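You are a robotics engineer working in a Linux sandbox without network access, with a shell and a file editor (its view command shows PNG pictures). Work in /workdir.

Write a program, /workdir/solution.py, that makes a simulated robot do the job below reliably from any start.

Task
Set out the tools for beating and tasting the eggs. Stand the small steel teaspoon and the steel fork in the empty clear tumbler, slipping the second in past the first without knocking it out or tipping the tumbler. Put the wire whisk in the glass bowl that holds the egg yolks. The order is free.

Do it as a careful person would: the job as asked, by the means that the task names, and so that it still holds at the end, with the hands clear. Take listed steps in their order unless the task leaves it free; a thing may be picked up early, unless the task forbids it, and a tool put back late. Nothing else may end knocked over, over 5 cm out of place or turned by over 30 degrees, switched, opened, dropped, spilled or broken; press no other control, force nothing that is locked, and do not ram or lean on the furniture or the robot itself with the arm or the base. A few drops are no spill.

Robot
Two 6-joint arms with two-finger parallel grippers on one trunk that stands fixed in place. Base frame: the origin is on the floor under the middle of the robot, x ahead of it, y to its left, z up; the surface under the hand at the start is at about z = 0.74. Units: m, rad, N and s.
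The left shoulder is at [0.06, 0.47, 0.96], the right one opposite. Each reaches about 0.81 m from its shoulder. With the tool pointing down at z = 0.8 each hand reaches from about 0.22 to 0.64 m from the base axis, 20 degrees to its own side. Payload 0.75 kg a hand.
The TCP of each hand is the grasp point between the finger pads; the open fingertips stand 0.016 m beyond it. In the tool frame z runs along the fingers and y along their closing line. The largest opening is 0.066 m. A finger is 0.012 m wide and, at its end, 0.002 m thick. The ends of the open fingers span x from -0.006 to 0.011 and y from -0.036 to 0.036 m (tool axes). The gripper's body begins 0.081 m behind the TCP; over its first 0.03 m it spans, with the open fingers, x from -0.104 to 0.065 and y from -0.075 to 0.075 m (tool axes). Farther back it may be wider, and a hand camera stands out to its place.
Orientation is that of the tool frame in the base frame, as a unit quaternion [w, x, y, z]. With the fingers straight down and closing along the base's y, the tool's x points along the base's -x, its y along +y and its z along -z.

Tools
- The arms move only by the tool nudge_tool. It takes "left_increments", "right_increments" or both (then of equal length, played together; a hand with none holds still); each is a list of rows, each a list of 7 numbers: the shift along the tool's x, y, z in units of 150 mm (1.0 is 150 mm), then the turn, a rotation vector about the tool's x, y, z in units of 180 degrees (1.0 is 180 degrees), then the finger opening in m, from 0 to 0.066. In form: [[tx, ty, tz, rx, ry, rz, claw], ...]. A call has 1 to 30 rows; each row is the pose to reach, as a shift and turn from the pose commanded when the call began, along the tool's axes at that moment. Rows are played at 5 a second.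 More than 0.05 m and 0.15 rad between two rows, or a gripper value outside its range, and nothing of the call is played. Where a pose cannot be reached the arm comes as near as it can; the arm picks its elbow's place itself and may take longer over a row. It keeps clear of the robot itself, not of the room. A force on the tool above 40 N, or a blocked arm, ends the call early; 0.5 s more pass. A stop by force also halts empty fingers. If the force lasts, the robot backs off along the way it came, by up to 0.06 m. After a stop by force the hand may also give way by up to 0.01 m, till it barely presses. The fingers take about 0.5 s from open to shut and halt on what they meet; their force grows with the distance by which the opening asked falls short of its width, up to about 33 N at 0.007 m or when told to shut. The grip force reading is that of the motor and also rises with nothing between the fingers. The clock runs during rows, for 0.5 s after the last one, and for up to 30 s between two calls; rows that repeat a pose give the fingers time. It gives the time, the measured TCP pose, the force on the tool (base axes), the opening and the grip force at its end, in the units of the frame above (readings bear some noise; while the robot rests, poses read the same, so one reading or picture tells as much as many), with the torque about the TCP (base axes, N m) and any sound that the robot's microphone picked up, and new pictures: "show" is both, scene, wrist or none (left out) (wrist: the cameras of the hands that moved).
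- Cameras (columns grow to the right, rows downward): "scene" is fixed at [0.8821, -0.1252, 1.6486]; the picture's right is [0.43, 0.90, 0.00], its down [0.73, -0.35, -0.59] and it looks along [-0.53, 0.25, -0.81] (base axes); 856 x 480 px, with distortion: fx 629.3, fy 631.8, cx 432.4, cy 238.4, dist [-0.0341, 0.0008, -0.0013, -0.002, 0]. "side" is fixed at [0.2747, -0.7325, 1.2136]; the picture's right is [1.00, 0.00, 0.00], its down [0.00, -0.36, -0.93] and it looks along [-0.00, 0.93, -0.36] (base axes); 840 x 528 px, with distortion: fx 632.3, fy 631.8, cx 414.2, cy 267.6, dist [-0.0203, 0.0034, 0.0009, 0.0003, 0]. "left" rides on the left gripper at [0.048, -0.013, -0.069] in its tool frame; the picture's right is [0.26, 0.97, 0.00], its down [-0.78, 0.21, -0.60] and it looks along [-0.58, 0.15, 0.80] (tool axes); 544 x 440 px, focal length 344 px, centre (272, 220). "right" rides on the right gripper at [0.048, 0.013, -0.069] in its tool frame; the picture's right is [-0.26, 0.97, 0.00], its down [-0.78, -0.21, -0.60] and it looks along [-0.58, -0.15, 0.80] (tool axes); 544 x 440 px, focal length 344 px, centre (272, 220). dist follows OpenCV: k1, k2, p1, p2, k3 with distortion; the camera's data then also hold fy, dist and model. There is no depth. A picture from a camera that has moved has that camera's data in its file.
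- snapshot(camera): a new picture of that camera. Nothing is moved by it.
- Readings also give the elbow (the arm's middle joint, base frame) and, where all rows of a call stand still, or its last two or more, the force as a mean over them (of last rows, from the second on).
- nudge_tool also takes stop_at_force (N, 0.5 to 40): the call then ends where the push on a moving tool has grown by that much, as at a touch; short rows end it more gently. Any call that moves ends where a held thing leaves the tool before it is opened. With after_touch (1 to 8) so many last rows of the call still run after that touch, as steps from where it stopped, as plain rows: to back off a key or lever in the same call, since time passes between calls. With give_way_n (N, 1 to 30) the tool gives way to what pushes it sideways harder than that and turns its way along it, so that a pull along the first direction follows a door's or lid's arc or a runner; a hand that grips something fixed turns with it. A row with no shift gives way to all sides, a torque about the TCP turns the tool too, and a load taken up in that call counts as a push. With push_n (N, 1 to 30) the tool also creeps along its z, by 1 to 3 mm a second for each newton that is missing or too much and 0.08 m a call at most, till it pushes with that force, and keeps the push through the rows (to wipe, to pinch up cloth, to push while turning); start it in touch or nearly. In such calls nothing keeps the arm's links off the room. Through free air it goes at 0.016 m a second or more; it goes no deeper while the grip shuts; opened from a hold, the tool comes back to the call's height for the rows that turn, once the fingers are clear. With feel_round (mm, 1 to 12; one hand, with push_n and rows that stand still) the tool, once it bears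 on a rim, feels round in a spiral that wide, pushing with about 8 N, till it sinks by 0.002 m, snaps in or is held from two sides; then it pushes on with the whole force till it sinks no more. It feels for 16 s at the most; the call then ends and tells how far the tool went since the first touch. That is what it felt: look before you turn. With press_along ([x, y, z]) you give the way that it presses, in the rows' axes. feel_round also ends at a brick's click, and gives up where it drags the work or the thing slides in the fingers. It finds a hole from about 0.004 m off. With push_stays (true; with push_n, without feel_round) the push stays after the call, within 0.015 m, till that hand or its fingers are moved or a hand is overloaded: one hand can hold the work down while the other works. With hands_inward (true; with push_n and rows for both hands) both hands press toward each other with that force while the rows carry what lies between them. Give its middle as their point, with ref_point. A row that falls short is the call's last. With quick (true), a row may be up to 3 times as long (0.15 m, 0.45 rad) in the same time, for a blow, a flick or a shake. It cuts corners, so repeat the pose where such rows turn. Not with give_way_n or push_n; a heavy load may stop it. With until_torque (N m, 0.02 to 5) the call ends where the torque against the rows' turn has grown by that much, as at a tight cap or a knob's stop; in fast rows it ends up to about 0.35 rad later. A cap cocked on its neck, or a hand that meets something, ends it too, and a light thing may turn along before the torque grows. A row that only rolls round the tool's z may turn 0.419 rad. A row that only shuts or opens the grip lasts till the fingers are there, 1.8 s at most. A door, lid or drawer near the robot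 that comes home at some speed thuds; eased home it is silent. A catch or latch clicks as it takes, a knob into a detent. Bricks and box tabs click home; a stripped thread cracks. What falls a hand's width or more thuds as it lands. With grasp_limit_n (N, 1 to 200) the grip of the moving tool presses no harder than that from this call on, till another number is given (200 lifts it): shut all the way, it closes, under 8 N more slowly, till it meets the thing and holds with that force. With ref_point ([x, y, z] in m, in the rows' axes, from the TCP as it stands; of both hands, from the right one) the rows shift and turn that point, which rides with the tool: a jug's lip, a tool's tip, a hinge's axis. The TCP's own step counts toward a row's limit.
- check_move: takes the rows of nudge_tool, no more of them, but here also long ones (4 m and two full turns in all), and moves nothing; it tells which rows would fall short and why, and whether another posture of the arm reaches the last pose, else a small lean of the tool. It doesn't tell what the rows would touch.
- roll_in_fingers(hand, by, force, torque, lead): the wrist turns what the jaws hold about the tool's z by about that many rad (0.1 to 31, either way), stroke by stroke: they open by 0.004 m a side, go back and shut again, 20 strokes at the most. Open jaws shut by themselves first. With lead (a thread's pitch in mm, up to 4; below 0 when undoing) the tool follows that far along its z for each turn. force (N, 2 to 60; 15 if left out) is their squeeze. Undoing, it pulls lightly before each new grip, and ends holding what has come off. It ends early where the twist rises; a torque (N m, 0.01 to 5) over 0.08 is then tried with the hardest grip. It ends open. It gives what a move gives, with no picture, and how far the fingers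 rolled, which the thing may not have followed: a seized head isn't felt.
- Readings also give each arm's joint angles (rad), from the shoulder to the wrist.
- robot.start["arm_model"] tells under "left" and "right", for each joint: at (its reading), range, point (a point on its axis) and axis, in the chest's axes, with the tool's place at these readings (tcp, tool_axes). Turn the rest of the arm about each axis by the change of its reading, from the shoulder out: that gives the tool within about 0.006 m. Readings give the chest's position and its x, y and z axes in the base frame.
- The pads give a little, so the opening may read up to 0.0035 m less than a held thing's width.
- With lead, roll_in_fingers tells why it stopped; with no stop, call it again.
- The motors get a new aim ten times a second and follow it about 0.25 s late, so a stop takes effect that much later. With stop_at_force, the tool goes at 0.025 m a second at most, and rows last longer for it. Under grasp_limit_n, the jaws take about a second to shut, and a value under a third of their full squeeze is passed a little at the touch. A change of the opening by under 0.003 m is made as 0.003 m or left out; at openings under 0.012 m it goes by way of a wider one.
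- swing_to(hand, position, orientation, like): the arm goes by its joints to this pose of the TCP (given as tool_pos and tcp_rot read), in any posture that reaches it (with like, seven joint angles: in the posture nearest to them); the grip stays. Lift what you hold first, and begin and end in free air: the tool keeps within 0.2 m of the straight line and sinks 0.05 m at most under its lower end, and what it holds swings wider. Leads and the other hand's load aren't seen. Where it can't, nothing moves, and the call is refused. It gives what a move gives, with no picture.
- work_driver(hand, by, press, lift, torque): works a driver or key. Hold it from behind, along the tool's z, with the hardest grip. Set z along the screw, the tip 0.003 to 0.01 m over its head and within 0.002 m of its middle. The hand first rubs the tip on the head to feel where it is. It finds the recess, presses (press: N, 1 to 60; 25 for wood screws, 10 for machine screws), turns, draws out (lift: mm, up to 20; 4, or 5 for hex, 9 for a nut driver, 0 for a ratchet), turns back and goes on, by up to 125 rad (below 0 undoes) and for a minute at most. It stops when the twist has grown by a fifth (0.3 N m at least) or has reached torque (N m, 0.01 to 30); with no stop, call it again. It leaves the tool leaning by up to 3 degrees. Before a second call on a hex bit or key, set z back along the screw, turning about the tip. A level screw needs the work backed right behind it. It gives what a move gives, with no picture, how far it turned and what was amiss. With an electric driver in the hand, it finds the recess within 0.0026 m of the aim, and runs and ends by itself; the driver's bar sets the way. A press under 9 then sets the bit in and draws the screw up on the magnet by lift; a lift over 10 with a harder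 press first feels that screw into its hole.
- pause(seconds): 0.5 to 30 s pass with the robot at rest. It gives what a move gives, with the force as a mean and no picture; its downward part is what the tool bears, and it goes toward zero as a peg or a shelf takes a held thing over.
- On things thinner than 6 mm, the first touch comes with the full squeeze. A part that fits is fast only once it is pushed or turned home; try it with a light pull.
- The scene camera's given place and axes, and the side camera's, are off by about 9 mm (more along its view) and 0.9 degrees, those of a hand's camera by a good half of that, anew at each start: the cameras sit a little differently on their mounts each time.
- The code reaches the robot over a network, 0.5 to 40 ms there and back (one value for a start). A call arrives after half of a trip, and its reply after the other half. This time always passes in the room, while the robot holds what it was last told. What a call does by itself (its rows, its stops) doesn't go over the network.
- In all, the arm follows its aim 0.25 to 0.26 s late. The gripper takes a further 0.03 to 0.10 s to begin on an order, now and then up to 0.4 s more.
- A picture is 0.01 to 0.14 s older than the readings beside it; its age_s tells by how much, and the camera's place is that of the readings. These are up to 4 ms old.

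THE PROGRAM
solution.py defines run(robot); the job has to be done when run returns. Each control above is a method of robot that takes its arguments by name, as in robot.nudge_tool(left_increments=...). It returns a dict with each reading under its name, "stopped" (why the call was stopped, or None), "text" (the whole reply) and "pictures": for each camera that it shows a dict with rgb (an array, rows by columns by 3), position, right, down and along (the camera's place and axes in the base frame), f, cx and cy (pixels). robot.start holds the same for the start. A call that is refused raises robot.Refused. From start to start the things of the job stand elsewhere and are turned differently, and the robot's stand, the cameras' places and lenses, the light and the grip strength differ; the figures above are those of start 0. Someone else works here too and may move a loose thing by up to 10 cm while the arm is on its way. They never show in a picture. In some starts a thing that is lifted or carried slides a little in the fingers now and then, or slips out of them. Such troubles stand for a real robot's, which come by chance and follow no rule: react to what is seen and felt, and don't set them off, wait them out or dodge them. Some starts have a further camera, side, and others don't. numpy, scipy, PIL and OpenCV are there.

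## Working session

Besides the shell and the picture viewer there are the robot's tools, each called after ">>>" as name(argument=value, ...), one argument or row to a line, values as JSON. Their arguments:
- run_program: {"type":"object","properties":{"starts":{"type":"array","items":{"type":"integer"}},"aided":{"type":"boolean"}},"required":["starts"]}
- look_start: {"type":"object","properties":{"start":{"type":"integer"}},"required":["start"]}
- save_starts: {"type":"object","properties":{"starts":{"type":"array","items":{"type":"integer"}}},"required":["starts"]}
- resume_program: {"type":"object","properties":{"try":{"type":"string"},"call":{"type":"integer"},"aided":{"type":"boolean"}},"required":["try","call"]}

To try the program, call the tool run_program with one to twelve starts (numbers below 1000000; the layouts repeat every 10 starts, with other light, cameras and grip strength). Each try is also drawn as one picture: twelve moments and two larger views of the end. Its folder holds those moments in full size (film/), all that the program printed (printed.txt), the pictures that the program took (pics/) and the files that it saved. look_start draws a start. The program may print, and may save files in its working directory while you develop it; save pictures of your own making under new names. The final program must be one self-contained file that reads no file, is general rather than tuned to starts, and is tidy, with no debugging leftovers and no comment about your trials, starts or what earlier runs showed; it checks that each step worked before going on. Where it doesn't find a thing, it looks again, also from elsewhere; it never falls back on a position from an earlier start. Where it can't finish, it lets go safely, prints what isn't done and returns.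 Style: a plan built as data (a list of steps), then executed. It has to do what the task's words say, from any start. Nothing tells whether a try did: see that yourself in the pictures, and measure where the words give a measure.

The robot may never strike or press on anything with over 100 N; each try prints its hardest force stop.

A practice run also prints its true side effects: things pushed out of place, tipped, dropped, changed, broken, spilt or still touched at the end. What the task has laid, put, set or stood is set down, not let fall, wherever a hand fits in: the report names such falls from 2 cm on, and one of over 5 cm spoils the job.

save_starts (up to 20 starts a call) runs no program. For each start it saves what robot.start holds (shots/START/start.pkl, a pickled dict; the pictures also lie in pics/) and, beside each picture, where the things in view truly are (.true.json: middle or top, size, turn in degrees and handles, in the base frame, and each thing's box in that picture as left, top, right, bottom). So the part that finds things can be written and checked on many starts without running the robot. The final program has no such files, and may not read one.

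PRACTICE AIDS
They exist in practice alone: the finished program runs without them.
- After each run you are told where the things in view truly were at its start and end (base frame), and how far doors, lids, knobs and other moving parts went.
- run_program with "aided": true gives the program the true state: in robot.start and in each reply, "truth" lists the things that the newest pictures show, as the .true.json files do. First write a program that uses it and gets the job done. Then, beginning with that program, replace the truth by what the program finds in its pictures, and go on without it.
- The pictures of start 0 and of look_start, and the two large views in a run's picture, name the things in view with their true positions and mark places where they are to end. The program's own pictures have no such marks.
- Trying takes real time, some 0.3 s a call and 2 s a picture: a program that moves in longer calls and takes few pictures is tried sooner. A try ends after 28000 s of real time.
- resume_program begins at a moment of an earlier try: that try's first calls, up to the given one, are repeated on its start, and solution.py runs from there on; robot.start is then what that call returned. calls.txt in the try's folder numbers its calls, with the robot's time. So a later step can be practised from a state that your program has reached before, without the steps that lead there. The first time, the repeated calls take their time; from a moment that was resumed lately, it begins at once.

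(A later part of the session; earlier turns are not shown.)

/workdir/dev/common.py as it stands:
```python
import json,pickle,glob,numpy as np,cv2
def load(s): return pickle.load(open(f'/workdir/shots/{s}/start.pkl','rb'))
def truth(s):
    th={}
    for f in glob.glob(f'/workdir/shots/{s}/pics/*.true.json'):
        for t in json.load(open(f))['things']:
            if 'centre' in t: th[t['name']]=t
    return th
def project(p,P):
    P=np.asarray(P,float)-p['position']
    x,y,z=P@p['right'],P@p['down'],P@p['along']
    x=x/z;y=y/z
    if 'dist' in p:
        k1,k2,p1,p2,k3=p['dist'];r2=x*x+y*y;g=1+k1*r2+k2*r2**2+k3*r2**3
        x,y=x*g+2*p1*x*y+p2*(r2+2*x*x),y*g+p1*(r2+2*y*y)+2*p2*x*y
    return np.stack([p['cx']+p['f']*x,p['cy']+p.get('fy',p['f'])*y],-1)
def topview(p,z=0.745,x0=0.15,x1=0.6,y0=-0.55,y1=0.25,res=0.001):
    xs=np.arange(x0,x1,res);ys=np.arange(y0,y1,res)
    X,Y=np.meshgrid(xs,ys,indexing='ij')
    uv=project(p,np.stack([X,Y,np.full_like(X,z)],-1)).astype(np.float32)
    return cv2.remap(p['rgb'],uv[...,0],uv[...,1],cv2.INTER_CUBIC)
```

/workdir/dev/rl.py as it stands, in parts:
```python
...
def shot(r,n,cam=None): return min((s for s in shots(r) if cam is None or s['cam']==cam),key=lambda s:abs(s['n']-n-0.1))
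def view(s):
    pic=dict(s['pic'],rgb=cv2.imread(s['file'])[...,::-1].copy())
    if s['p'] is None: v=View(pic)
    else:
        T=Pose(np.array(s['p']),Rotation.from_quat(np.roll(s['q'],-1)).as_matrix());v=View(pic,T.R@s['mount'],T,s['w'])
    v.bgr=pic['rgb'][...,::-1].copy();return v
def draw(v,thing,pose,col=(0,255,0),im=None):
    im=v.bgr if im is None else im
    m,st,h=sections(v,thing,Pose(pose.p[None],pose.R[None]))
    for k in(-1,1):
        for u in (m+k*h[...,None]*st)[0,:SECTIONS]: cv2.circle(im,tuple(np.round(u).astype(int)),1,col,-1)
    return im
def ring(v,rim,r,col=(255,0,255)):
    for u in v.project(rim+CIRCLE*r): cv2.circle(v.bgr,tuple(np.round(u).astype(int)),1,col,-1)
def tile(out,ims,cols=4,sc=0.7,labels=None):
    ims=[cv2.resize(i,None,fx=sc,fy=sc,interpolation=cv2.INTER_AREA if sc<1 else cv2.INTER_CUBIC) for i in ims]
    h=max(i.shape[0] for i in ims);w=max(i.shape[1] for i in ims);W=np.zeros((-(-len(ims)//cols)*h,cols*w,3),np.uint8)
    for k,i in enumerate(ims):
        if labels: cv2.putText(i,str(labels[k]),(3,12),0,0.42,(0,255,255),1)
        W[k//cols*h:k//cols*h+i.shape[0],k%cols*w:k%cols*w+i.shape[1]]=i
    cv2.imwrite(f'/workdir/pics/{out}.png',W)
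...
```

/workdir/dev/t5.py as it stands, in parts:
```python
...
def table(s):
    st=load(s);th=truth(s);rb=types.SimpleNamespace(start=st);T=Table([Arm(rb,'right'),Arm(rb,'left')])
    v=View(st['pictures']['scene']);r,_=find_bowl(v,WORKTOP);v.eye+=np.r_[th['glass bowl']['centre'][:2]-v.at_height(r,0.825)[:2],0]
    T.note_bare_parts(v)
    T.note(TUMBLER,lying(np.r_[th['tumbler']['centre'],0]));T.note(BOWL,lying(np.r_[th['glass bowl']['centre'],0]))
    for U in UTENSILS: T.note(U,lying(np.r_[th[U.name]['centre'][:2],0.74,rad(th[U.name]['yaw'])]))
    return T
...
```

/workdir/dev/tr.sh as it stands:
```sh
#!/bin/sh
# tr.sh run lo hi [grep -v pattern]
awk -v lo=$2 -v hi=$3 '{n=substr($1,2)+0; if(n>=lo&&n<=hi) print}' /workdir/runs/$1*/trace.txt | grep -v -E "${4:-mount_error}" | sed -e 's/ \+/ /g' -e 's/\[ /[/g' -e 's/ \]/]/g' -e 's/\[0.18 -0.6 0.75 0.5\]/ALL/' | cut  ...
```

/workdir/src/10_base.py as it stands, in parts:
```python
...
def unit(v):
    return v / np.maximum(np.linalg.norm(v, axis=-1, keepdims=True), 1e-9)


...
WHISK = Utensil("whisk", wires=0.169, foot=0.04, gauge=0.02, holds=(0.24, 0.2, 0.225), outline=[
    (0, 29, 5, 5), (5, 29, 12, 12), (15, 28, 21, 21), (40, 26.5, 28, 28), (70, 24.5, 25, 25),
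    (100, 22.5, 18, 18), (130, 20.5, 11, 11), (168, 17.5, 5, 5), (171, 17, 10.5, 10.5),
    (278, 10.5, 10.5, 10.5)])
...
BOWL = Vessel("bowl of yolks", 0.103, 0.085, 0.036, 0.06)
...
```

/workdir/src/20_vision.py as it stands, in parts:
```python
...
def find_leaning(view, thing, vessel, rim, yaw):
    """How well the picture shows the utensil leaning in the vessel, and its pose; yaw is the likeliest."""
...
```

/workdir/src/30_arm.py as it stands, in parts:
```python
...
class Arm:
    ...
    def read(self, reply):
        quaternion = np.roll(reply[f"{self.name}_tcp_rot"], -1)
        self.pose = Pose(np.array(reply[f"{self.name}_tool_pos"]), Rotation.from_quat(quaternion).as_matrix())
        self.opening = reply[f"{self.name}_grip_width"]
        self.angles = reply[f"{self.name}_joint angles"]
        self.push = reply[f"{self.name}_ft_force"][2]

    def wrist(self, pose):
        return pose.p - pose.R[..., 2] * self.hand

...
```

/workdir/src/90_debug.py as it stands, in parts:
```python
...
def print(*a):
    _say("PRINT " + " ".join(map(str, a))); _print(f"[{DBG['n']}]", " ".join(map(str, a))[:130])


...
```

```bash
cd /workdir; ls runs | tail -7; sh dev/tr.sh 019_start0 128 195 'mount_error|travel|fix_aim|survey|attempt|look_at\(' | cut -c1-180 | head -90
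```

```text
018_start9
019_start0
019_start1
019_start4
019_start7
019_start8
019_start9
[131 204s] right.touch_down p=[0.313 -0.116 0.759] lag=[-2. -1. 4.] w=0.0179 F=[3.2, 5.9, 3.9] (0.757)
[132 206s] TRUE whisk [0.324, -0.176, 0.767] yaw -76.0 tilt 0
[132 206s] right.set_fingers p=[0.311 -0.117 0.759] lag=[-4. -1. 4.] w=0.0449 F=[-2.7, -2.2, 1.5] (0.045)
[133 208s] sight(G(left whisk s=0.240 a=12 r=0 k=0), bowl of yolks)
[133 208s] best_entry -> (1.000, E(az0))
[136 216s] left.steer p=[0.48 0.317 1.006] lag=[1. 2. 9.] w=0.066 F=[5.0, -1.7, 7.0] err [1.49 -0.57 5.303] 0.3deg
[137 217s] find_vessel(bowl of yolks, [0.523 0.238 0.683 0.398]) -> ([0.587 0.32 0.833], 0.776) [0.1s]
[137 217s] shows_yolks([0.587 0.32 0.833]) -> True [0.0s]
[137 217s] align bowl of yolks offset [16.287 -21.894 0.] mapped {bowl of yolks,tumbler}
[137 217s] pick(G(left whisk s=0.240 a=12 r=0 k=0))
[139 221s] identify((whisk), [0.144 -0.343 0.484 -0.003]) -> {whisk:(0.830, <[0.323 -0.192 0.74] yaw-78 sl0>)} [0.7s]
[139 221s] align whisk offset [16.287 -21.894 0.] mapped {bowl of yolks,tumbler}
[140 224s] left.steer p=[0.289 -0.056 0.8] lag=[-4. 6. 0.] w=0.066 F=[-10.3, 20.7, 2.5] err [-5.73 5.141 -6.481] 1.1deg
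[141 225s] refit(whisk, <[0.323 -0.192 0.74] yaw-78 sl0>) -> (0.780, <[0.321 -0.193 0.738] yaw-78 sl-1>) [0.1s]
[142 226s] left.steer p=[0.303 -0.089 0.771] lag=[-0. 6. 0.] w=0.0451 F=[-8.5, 18.6, 3.4] err [3.301 1.583 0.41] 0.3deg
[143 227s] refit(whisk, <[0.321 -0.193 0.738] yaw-78 sl-1>) -> (0.845, <[0.322 -0.193 0.737] yaw-78 sl-4>) [0.1s]
[144 228s] left.steer p=[0.3 -0.092 0.771] lag=[-1. 6. 1.] w=0.0451 F=[-12.9, 30.1, 4.2] err [-0.698 -0. 0.3] 0.4deg
[152 234s] STOPPED stopped in row 1 (left hand): the force on the tool passed its limit at 40 N (the readings are from after the stop); the commanded pose is now the measured one
[152 234s] PRINT whisk: the left arm was stopped: stopped in row 1 (left hand): the force on the tool passed its limit at 40 N (the readings are from after the stop); the commanded
[156 243s] find_vessel(tumbler, ALL) -> ([0.403 0.08 0.841], 0.979) [0.3s]
[156 243s] find_vessel(bowl of yolks, ALL) -> ([0.594 0.31 0.843], 0.908) [0.1s]
[156 243s] identify((whisk), ALL) -> {} [0.9s]
[158 250s] find_vessel(tumbler, ALL) -> ([0.328 -0.245 0.823], 0.500) [0.1s]
[158 250s] find_vessel(bowl of yolks, ALL) -> (None, 0) [0.0s]
[158 250s] identify((whisk), ALL) -> {whisk:(0.848, <[0.331 -0.192 0.746] yaw-76 sl0>)} [0.8s]
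[158 250s] look_at -> {whisk:(0.848, <[0.331 -0.192 0.746] yaw-76 sl0>)}
[158 250s] direct(whisk, bowl of yolks, <[0.323 -0.192 0.74] yaw-78 sl0>) -> (0.805, G(left whisk s=0.240 a=22 r=0 k=-10)) [0.1s]
[158 250s] sight(G(left whisk s=0.240 a=22 r=0 k=-10), bowl of yolks)
[158 250s] best_entry -> (0.994, E(az20))
[161 260s] left.steer p=[0.463 0.273 1.005] lag=[1. 2. 5.] w=0.066 F=[6.4, -2.9, 6.9] err [1.192 -1.265 2.714] 0.3deg
[162 260s] find_vessel(bowl of yolks, [0.508 0.24 0.668 0.4]) -> ([0.587 0.316 0.838], 0.755) [0.1s]
[162 260s] shows_yolks([0.587 0.316 0.838]) -> True [0.0s]
[162 260s] align bowl of yolks offset [16.117 -25.913 0.] mapped {bowl of yolks,tumbler}
[162 260s] pick(G(left whisk s=0.240 a=22 r=0 k=-10))
[164 265s] identify((whisk), [0.153 -0.366 0.493 -0.026]) -> {whisk:(0.870, <[0.322 -0.192 0.739] yaw-79 sl0>)} [0.7s]
[164 265s] align whisk offset [16.117 -25.913 0.] mapped {bowl of yolks,tumbler}
[165 268s] left.steer p=[0.295 -0.052 0.8] lag=[-2. 6. 1.] w=0.066 F=[-8.0, 16.2, 4.4] err [-1.424 5.229 -6.133] 0.7deg
[166 269s] refit(whisk, <[0.322 -0.192 0.739] yaw-79 sl0>) -> (0.808, <[0.317 -0.191 0.74] yaw-79 sl1>) [0.0s]
[167 270s] left.steer p=[0.299 -0.083 0.77] lag=[-1. 8. 0.] w=0.0451 F=[-10.0, 19.7, 5.5] err [0.901 2.243 -0.024] 0.1deg
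[168 271s] refit(whisk, <[0.317 -0.191 0.74] yaw-79 sl1>) -> (0.904, <[0.318 -0.192 0.74] yaw-79 sl1>) [0.0s]
[177 277s] left.touch_down p=[0.299 -0.086 0.759] lag=[-1. 5. 4.] w=0.0447 F=[-9.6, 20.1, 8.2] (0.757)
[178 278s] refit(whisk, <[0.318 -0.192 0.74] yaw-79 sl1>) -> (0.889, <[0.317 -0.188 0.742] yaw-79 sl2>) [0.1s]
[178 278s] held_at(G(left whisk s=0.240 a=22 r=0 k=-10), <[0.317 -0.188 0.742] yaw-79 s) -> G(left whisk s=0.236 a=21 r=0 k=0) [0.0s]
[179 280s] TRUE whisk [0.312, -0.178, 0.767] yaw -85.0 tilt 1
[179 280s] left.set_fingers p=[0.3 -0.087 0.758] lag=[0. 4. 3.] w=0.0194 F=[-8.7, 17.7, 5.8] (0.000, 0.000)
[180 281s] TRUE whisk [0.306, -0.171, 0.802] yaw -86.0 tilt 3
[180 281s] bring(bowl of yolks)
[181 283s] TRUE whisk [0.301, -0.158, 0.767] yaw -86.0 tilt 0
[181 283s] STOPPED stopped in row 4 (left hand): the held thing left the tool; the commanded pose is now the measured one
[181 283s] PRINT whisk: the left arm was stopped: stopped in row 4 (left hand): the held thing left the tool; the commanded pose is now the measured one
[182 285s] left.set_fingers p=[0.293 -0.076 0.905] lag=[0. 0. -0.] w=0.0452 F=[1.4, -2.2, 2.1] (0.045)
[185 291s] find_vessel(tumbler, ALL) -> ([0.403 0.076 0.84], 0.979) [0.3s]
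[185 291s] find_vessel(bowl of yolks, ALL) -> ([0.594 0.307 0.842], 0.900) [0.1s]
[185 291s] identify((whisk), ALL) -> {} [0.7s]
[187 295s] find_vessel(tumbler, ALL) -> ([0.758 0.389 0.819], 0.458) [0.1s]
[187 295s] find_vessel(bowl of yolks, ALL) -> ([0.593 0.315 0.838], 0.759) [0.1s]
[187 295s] find_leaning(whisk, bowl of yolks, [0.593 0.315 0.838], 0.349) -> (0.593, <[0.497 0.318 0.86] yaw27 sl-36>) [0.3s]
[187 295s] identify((whisk), ALL) -> {} [0.7s]
[187 295s] look_at -> {bowl of yolks:(0.759, <[0.588 0.316 0.825] yaw90 sl0>)}
[189 300s] find_vessel(tumbler, ALL) -> ([0.403 0.077 0.831], 0.979) [0.1s]
[189 300s] find_vessel(bowl of yolks, ALL) -> (None, 0) [0.0s]
[189 300s] identify((whisk), ALL) -> {whisk:(0.649, <[0.29 -0.16 0.737] yaw-90 sl0>)} [0.7s]
[189 300s] look_at -> {tumbler:(0.979, <[0.398 0.079 0.832] yaw90 sl0>), whisk:(0.649, <[0.29 -0.16 0.737] yaw-90 sl0>)}
[192 310s] find_vessel(tumbler, ALL) -> ([0.475 -0.619 0.83], 0.438) [0.1s]
[192 310s] find_vessel(bowl of yolks, ALL) -> (None, 0) [0.0s]
[192 310s] identify((whisk), ALL) -> {whisk:(0.785, <[0.304 -0.173 0.741] yaw-88 sl0>)} [0.6s]
[192 310s] look_at -> {whisk:(0.785, <[0.304 -0.173 0.741] yaw-88 sl0>)}
[194 316s] find_vessel(tumbler, ALL) -> ([0.409 0.078 0.837], 1.000) [0.1s]
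[194 316s] find_vessel(bowl of yolks, ALL) -> ([0.59 0.307 0.83], 0.599) [0.1s]
[194 316s] find_leaning(whisk, bowl of yolks, [0.59 0.307 0.83], 0.349) -> (0.737, <[0.522 0.288 0.82] yaw23 sl-30>) [0.3s]
[194 316s] look_at -> {tumbler:(1.000, <[0.398 0.079 0.832] yaw90 sl0>), bowl of yolks:(0.599, <[0.588 0.316 0.825] yaw90 sl0>)}
```

```bash
cd /workdir; sh dev/tr.sh 019_start7 84 200 'mount_error|travel|fix_aim|survey|attempt|look_at|find_vessel|shows_y|best_entry' | cut -c1-170 | head -75
```

```text
[84 135s] right.set_fingers p=[0.286 0.015 0.943] lag=[0. -0. -12.] w=0.0659 F=[7.2, 10.6, -6.0] (0.066)
[85 136s] find_leaning(fork, tumbler, [0.302 0.04 0.835], -1.396) -> (0.733, <[0.279 0.073 0.827] yaw-63 sl-61>) [0.5s]
[85 136s] find_leaning(teaspoon, tumbler, [0.302 0.04 0.835], 3.006) -> (0.522, <[0.313 0.013 0.821] yaw151 sl-74>) [0.4s]
[85 136s] PRINT fork: it is not clear what the tumbler holds
[87 142s] identify((teaspoon, fork, whisk), ALL) -> {whisk:(0.627, <[0.358 -0.236 0.742] yaw1 sl0>)} [2.4s]
[89 150s] find_leaning(fork, tumbler, [0.289 0.04 0.828], -1.108) -> (0.559, <[0.26 0.053 0.83] yaw-66 sl-51>) [0.5s]
[89 150s] find_leaning(teaspoon, tumbler, [0.289 0.04 0.828], 3.006) -> (0.800, <[0.301 0.056 0.812] yaw-171 sl-67>) [0.4s]
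[89 150s] identify((fork, whisk), ALL) -> {} [1.5s]
[91 155s] find_leaning(fork, tumbler, [0.283 0.038 0.833], -1.108) -> (0.763, <[0.296 0.077 0.842] yaw-71 sl-72>) [0.4s]
[91 155s] find_leaning(teaspoon, tumbler, [0.283 0.038 0.833], -2.981) -> (0.572, <[0.308 0.048 0.807] yaw-153 sl-63>) [0.4s]
[91 155s] identify((whisk), ALL) -> {} [0.8s]
[93 160s] identify((whisk), ALL) -> {whisk:(0.633, <[0.34 -0.236 0.741] yaw2 sl0>)} [0.8s]
[93 160s] direct(whisk, bowl of yolks, <[0.357 -0.238 0.74] yaw-7 sl0>) -> (-2.816, G(left whisk s=0.240 a=22 r=0 k=-10)) [0.1s]
[93 160s] stopover(whisk, bowl of yolks, ((0.940, G(right whisk s=0.200 a=0 r=0 k=0)), (0) -> (0.602, G(right whisk s=0.200 a=-25 r=-12 k=0), <[0.405 -0.1 0.74] yaw-105 s
[93 160s] direct(whisk, bowl of yolks, <[0.405 -0.1 0.74] yaw-105 sl0>) -> (0.669, G(left whisk s=0.240 a=32 r=0 k=-10)) [0.1s]
[93 160s] pick(G(right whisk s=0.200 a=-25 r=-12 k=0))
[95 167s] identify((whisk), [0.187 -0.408 0.527 -0.068]) -> {whisk:(0.812, <[0.358 -0.231 0.747] yaw-7 sl0>)} [0.8s]
[95 167s] align whisk offset [-30.982 -14.3 0.] mapped {bowl of yolks,tumbler}
[96 170s] right.steer p=[0.274 -0.205 0.819] lag=[-4. -3. 7.] w=0.0659 F=[-9.0, -7.8, 3.8] err [-1.545 0.914 0.834] 0.3deg
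[97 170s] refit(whisk, <[0.358 -0.231 0.747] yaw-7 sl0>) -> (0.919, <[0.366 -0.23 0.745] yaw-7 sl0>) [0.1s]
[98 172s] right.steer p=[0.311 -0.22 0.78] lag=[-5. -2. 7.] w=0.0449 F=[-10.7, -6.1, 5.1] err [-1.684 0.8 0.012] 0.3deg
[99 173s] refit(whisk, <[0.366 -0.23 0.745] yaw-7 sl0>) -> (0.910, <[0.374 -0.229 0.739] yaw-6 sl1>) [0.1s]
[100 174s] right.steer p=[0.319 -0.219 0.779] lag=[-6. -0. 6.] w=0.0449 F=[-9.5, -7.7, 5.4] err [-1.147 1.303 -0.4] 0.3deg
[109 180s] right.touch_down p=[0.321 -0.219 0.764] lag=[-3. -1. 4.] w=0.0448 F=[-8.0, -6.0, 2.2] (0.761)
[110 181s] refit(whisk, <[0.374 -0.229 0.739] yaw-6 sl1>) -> (0.932, <[0.369 -0.227 0.741] yaw-5 sl2>) [0.1s]
[110 181s] held_at(G(right whisk s=0.200 a=-25 r=-12 k=0), <[0.369 -0.227 0.741] yaw-5 ) -> G(right whisk s=0.193 a=-26 r=-12 k=0) [0.0s]
[112 183s] right.set_fingers p=[0.322 -0.219 0.764] lag=[-3. -0. 7.] w=0.0192 F=[-2.2, 0.5, 6.9] (0.000, 0.003)
[113 185s] TRUE whisk [0.357, -0.225, 0.817] yaw 0.0 tilt 5
[113 185s] set_down(<[0.405 -0.1 0.74] yaw-105 sl0>)
[114 190s] TRUE whisk [0.406, -0.095, 0.815] yaw -99.0 tilt 9
[115 192s] TRUE whisk [0.407, -0.089, 0.773] yaw -100.0 tilt 4
[115 192s] right.steer p=[0.42 -0.055 0.779] lag=[-2. -4. 5.] w=0.0192 F=[-2.9, -3.1, 4.7] err [-0.355 0.252 -0.151] 0.8deg
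[117 193s] TRUE whisk [0.407, -0.088, 0.77] yaw -99.0 tilt 2
[119 195s] TRUE whisk [0.406, -0.087, 0.767] yaw -99.0 tilt 1
[122 197s] right.touch_down p=[0.419 -0.053 0.77] lag=[-2. -2. 4.] w=0.019 F=[-6.4, -5.6, 5.2] (0.761)
[123 198s] right.set_fingers p=[0.419 -0.053 0.769] lag=[-3. -2. 4.] w=0.0451 F=[-7.1, -5.1, 3.5] (0.045)
[124 200s] sight(G(left whisk s=0.240 a=32 r=0 k=-10), bowl of yolks)
[127 208s] left.steer p=[0.425 0.255 1.007] lag=[-2. 1. 7.] w=0.0659 F=[1.5, 0.5, 6.6] err [0.884 -1.602 3.88] 0.7deg
[128 209s] align bowl of yolks offset [-24.433 -10.057 0.] mapped {bowl of yolks,tumbler}
[128 209s] pick(G(left whisk s=0.240 a=32 r=0 k=-10))
[130 214s] identify((whisk), [0.242 -0.266 0.582 0.074]) -> {whisk:(0.881, <[0.396 -0.115 0.737] yaw-100 sl0>)} [0.7s]
[130 214s] align whisk offset [-24.433 -10.057 0.] mapped {bowl of yolks,tumbler}
[130 214s] PRINT whisk: the whisk does not lie as expected
[132 219s] identify((whisk), ALL) -> {} [0.8s]
[134 224s] identify((whisk), ALL) -> {whisk:(0.787, <[0.419 -0.069 0.739] yaw-106 sl0>)} [0.7s]
[134 224s] direct(whisk, bowl of yolks, <[0.396 -0.115 0.74] yaw-100 sl0>) -> (-0.676, G(left whisk s=0.240 a=32 r=0 k=-10)) [0.1s]
[134 224s] stopover(whisk, bowl of yolks, ((0.704, G(right whisk s=0.200 a=-25 r=-12 k=0))) -> (0.745, G(right whisk s=0.200 a=-40 r=-12 k=0), <[0.405 -0.075 0.74] yaw-10
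[134 224s] direct(whisk, bowl of yolks, <[0.405 -0.075 0.74] yaw-105 sl0>) -> (0.745, G(left whisk s=0.240 a=32 r=0 k=0)) [0.1s]
[134 224s] pick(G(right whisk s=0.200 a=-40 r=-12 k=0))
[137 234s] identify((whisk), [0.226 -0.285 0.566 0.055]) -> {whisk:(0.794, <[0.394 -0.076 0.736] yaw-104 sl0>)} [0.8s]
[137 234s] align whisk offset [-24.433 -10.057 0.] mapped {bowl of yolks,tumbler}
[139 238s] right.set_fingers p=[0.441 0.016 0.873] lag=[-0. -0. 3.] w=0.0449 F=[-2.7, -4.4, 4.3] (0.045)
[140 239s] right.steer p=[0.428 0. 0.808] lag=[-2. 1. 5.] w=0.0449 F=[2.3, 2.9, 4.8] err [-1.078 1.37 1.982] 0.4deg
[141 240s] refit(whisk, <[0.394 -0.076 0.736] yaw-104 sl0>) -> (0.725, <[0.402 -0.072 0.737] yaw-104 sl3>) [0.1s]
[142 241s] right.steer p=[0.419 -0.016 0.783] lag=[1. 8. 19.] w=0.0449 F=[12.4, 15.0, 12.3] err [2.216 6.516 14.679] 2.3deg
[143 242s] refit(whisk, <[0.402 -0.072 0.737] yaw-104 sl3>) -> (0.731, <[0.406 -0.084 0.741] yaw-104 sl4>) [0.1s]
[144 243s] TRUE whisk [0.406, -0.104, 0.767] yaw -100.0 tilt 2
[144 243s] right.steer p=[0.418 -0.035 0.774] lag=[-2. 7. 10.] w=0.0449 F=[8.4, 13.1, 6.0] err [-2.122 -0.146 -8.8] 1.2deg
[147 245s] TRUE whisk [0.406, -0.109, 0.767] yaw -100.0 tilt 2
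[147 245s] right.touch_down p=[0.418 -0.039 0.772] lag=[-2. 3. 2.] w=0.0449 F=[4.7, 6.7, 1.0] (0.760)
[148 246s] refit(whisk, <[0.406 -0.084 0.741] yaw-104 sl4>) -> (0.694, <[0.41 -0.086 0.74] yaw-105 sl4>) [0.1s]
[148 246s] held_at(G(right whisk s=0.200 a=-40 r=-12 k=0), <[0.41 -0.086 0.74] yaw-10) -> G(right whisk s=0.193 a=-39 r=-12 k=0) [0.0s]
[150 248s] TRUE whisk [0.401, -0.109, 0.767] yaw -97.0 tilt 4
[150 248s] right.set_fingers p=[0.418 -0.04 0.772] lag=[-2. 2. 4.] w=0.0195 F=[9.1, 9.9, 5.2] (0.000, 0.003)
[151 250s] TRUE whisk [0.395, -0.116, 0.813] yaw -98.0 tilt 5
[151 250s] set_down(<[0.405 -0.075 0.74] yaw-105 sl0>)
[152 251s] TRUE whisk [0.402, -0.102, 0.813] yaw -97.0 tilt 5
[153 253s] TRUE whisk [0.401, -0.103, 0.775] yaw -98.0 tilt 6
[153 253s] right.steer p=[0.421 -0.035 0.788] lag=[3. -2. 15.] w=0.0195 F=[3.1, -0.9, 20.0] err [2.305 -2.035 9.745] 0.9deg
[155 254s] PRINT whisk: the right hand did not meet the table where it should
[156 256s] TRUE whisk [0.394, -0.109, 0.842] yaw -99.0 tilt 6
[157 256s] identify((whisk), ALL) -> {} [0.8s]
[157 256s] stopover(whisk, bowl of yolks, ((1.000, G(right whisk s=0.193 a=-39 r=-12 k=0))) -> (0.709, G(right whisk s=0.193 a=-39 r=-12 k=0), <[0.43 -0.05 0.74] yaw-105 
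[157 256s] set_down(<[0.43 -0.05 0.74] yaw-105 sl0>)
[158 259s] TRUE whisk [0.424, -0.078, 0.812] yaw -99.0 tilt 6
```

```bash
cd /workdir; export OMP_NUM_THREADS=1; cat > dev/f1.py <<'E'
import sys;sys.path.insert(0,'/workdir/dev')
from t5 import *
import glob
T=table(0);print([(a.upper,a.fore,a.hand,a.shoulder) for a in T.arms][:1])
rows=[]
for d in sorted(glob.glob('/workdir/runs/01[789]*')):
    for c in pickle.load(open(d+'/data.pkl','rb'))['calls']:
        for a in T.arms:
            if a.name+'_tool_pos' not in c: continue
            a.read(c);r=a.wrist(a.pose)-a.shoulder;F=np.array(c[a.name+'_ft_force'])
            rows.append((np.linalg.norm(r),np.linalg.norm(F),F@unit(r),c[a.name+'_joint angles'][3],d[-10:],c['n']))
R=np.array([r[:4] for r in rows])
for lo in np.arange(0.44,0.6,0.01):
    m=(R[:,0]>=lo)&(R[:,0]<lo+0.01)
    if m.any(): print(f'{lo:.2f} n={m.sum()} |F| p50/p90/max',np.percentile(R[m,1],[50,90,100]).round(1),'elbow',R[m,3].mean().round(2))
print([(round(r[0],3),round(r[1]),r[4],r[5]) for r in rows if r[1]>28][:30])
E
python3 dev/f1.py | sed 's/np.float64//g'
```

```text
[((0.3059054265618706), (0.29996124749707254), (0.19971627374853557), array([ 0.06, -0.47,  0.96]))]
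0.44 n=152 |F| p50/p90/max [ 9.3 16.3 19.4] elbow 1.69
0.45 n=104 |F| p50/p90/max [ 8.4 15.6 19.9] elbow 1.64
0.46 n=187 |F| p50/p90/max [ 7.9 18.  30.2] elbow 1.59
0.47 n=159 |F| p50/p90/max [ 8.8 18.4 26.5] elbow 1.54
0.48 n=186 |F| p50/p90/max [ 9.9 18.9 30.1] elbow 1.48
0.49 n=261 |F| p50/p90/max [ 9.2 19.2 22.4] elbow 1.43
0.50 n=176 |F| p50/p90/max [ 8.9 20.8 26.6] elbow 1.36
0.51 n=247 |F| p50/p90/max [ 9.7 20.8 26.6] elbow 1.31
0.52 n=302 |F| p50/p90/max [ 9.4 20.7 23.9] elbow 1.24
0.53 n=188 |F| p50/p90/max [13.3 23.1 27.2] elbow 1.17
0.54 n=109 |F| p50/p90/max [16.7 23.6 25.7] elbow 1.09
0.55 n=206 |F| p50/p90/max [17.2 25.2 30.7] elbow 1.02
0.56 n=47 |F| p50/p90/max [15.2 26.  29.4] elbow 0.94
0.57 n=12 |F| p50/p90/max [17.4 27.5 31.1] elbow 0.87
0.58 n=26 |F| p50/p90/max [24.  33.  35.6] elbow 0.76
[((0.569), 28, '018_start4', 175), ((0.425), 38, '018_start8', 84), ((0.424), 37, '018_start8', 85), ((0.579), 31, '018_start8', 123), ((0.58), 31, '018_start8', 125), ((0.581), 31, '018_start8', 126), ((0.581), 34, '018_start8', 129), ((0.48), 29, '019_start0', 31), ((0.581), 33, '019_start0', 144), ((0.582), 33, '019_start0', 145), ((0.582), 36, '019_start0', 150), ((0.581), 31, '019_start1', 149), ((0.581), 31, '019_start1', 150), ((0.49), 30, '019_start7', 173), ((0.47), 30, '019_start7', 191), ((0.555), 29, '019_start8', 40), ((0.556), 31, '019_start8', 41), ((0.55), 28, '019_start8', 197), ((0.566), 29, '019_start9', 220)]
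```

```bash
cd /workdir; export OMP_NUM_THREADS=1; sh dev/tr.sh 019_start0 0 22 'mount_error|travel|fix_aim|survey|attempt|look_at|TRUE' | cut -c1-190; cat > dev/x2.py <<'E'
from rl import *
ims=[]
for r,n,cam in(('019_start0',11,None),('019_start0',194,None),('019_start7',85,None),('019_start7',89,None)):
    s=shot(r,n,cam);v=view(s);print(s['n'],s['cam'],s['p'])
    if n==194:
        rim=np.array([0.59,0.307,0.83]);sc,p=find_leaning(v,WHISK,BOWL,rim,0.349);draw(v,WHISK,p);ring(v,rim,BOWL.radius)
    ims.append(v.bgr)
tile('m1',ims,cols=2,sc=1.0)
E
cd dev; rm -f ../pics/m1.png; python3 x2.py
```

```text
[5 9s] find_vessel(tumbler, ALL) -> ([0.388 0.102 0.842], 1.000) [0.4s]
[5 9s] find_vessel(bowl of yolks, ALL) -> ([0.578 0.333 0.842], 0.906) [0.1s]
[5 9s] identify((teaspoon, fork, whisk), ALL) -> {teaspoon:(0.918, <[0.304 0.074 0.741] yaw94 sl0>), fork:(0.989, <[0.321 -0.064 0.741] yaw11 sl0>), whisk:(0.683, <[0.34 -0.149 0.736] yaw-0 
[7 16s] find_vessel(tumbler, ALL) -> ([0.359 -0.127 0.832], 0.688) [0.1s]
[7 16s] find_vessel(bowl of yolks, ALL) -> (None, 0) [0.0s]
[7 16s] identify((teaspoon, fork, whisk), ALL) -> {fork:(0.936, <[0.359 -0.094 0.746] yaw12 sl0>), whisk:(0.832, <[0.381 -0.18 0.741] yaw-1 sl0>)} [1.6s]
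[7 16s] direct(teaspoon, tumbler, <[0.303 0.074 0.74] yaw94 sl0>) -> (0.910, G(right teaspoon s=0.113 a=12 r=0 k=0)) [0.2s]
[7 16s] sight(G(right teaspoon s=0.113 a=12 r=0 k=0), tumbler)
[7 16s] best_entry -> (0.910, E(az-160))
[10 26s] right.steer p=[0.348 0.095 0.928] lag=[1. -3. 5.] w=0.066 F=[0.5, 5.7, 5.9] err [0.084 2.309 6.484] 0.9deg
[11 27s] find_vessel(tumbler, [0.302 0.025 0.462 0.185]) -> ([0.399 0.085 0.833], 0.792) [0.0s]
[11 27s] PRINT teaspoon: the tumbler is no longer there
[14 34s] find_vessel(tumbler, ALL) -> ([0.388 0.102 0.843], 1.000) [0.3s]
[14 34s] find_vessel(bowl of yolks, ALL) -> ([0.578 0.331 0.844], 0.913) [0.1s]
[14 34s] identify((teaspoon, fork, whisk), ALL) -> {teaspoon:(0.921, <[0.303 0.075 0.74] yaw94 sl0>), fork:(0.983, <[0.322 -0.064 0.744] yaw11 sl0>), whisk:(0.689, <[0.339 -0.149 0.736] yaw-
[14 34s] direct(teaspoon, tumbler, <[0.303 0.075 0.74] yaw94 sl0>) -> (0.917, G(right teaspoon s=0.113 a=22 r=0 k=0)) [0.1s]
[14 34s] sight(G(right teaspoon s=0.113 a=22 r=0 k=0), tumbler)
[14 34s] best_entry -> (0.917, E(az-100))
[16 44s] right.steer p=[0.379 0.079 0.941] lag=[-0. -1. 5.] w=0.066 F=[3.7, 2.0, 5.6] err [2.427 4.157 7.833] 1.0deg
[17 44s] find_vessel(tumbler, [0.302 0.025 0.462 0.185]) -> ([0.396 0.078 0.826], 1.000) [0.0s]
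[17 44s] align tumbler offset [13.658 -26.506 0.] mapped {bowl of yolks,fork,tumbler,teaspoon}
[17 44s] pick(G(right teaspoon s=0.113 a=22 r=0 k=0))
[20 52s] identify((teaspoon, fork, whisk), [0.147 -0.122 0.487 0.218]) -> {teaspoon:(0.902, <[0.323 0.048 0.742] yaw96 sl0>)} [1.8s]
[20 52s] align teaspoon offset [19.478 -26.341 0.] mapped {bowl of yolks,fork,tumbler,teaspoon}
[21 55s] right.steer p=[0.33 -0.035 0.822] lag=[-3. -6. 2.] w=0.066 F=[-10.2, -13.9, 4.0] err [-0.467 -4.733 12.838] 1.0deg
[22 56s] refit(teaspoon, <[0.323 0.048 0.742] yaw96 sl0>) -> (0.926, <[0.321 0.054 0.738] yaw96 sl1>) [0.0s]
11 right [0.3475, 0.0946, 0.9281]
194 right [0.2796, -0.0278, 0.9862]
85 right [0.2857, 0.0144, 0.9426]
89 left [0.1371, 0.0606, 1.0525]
```

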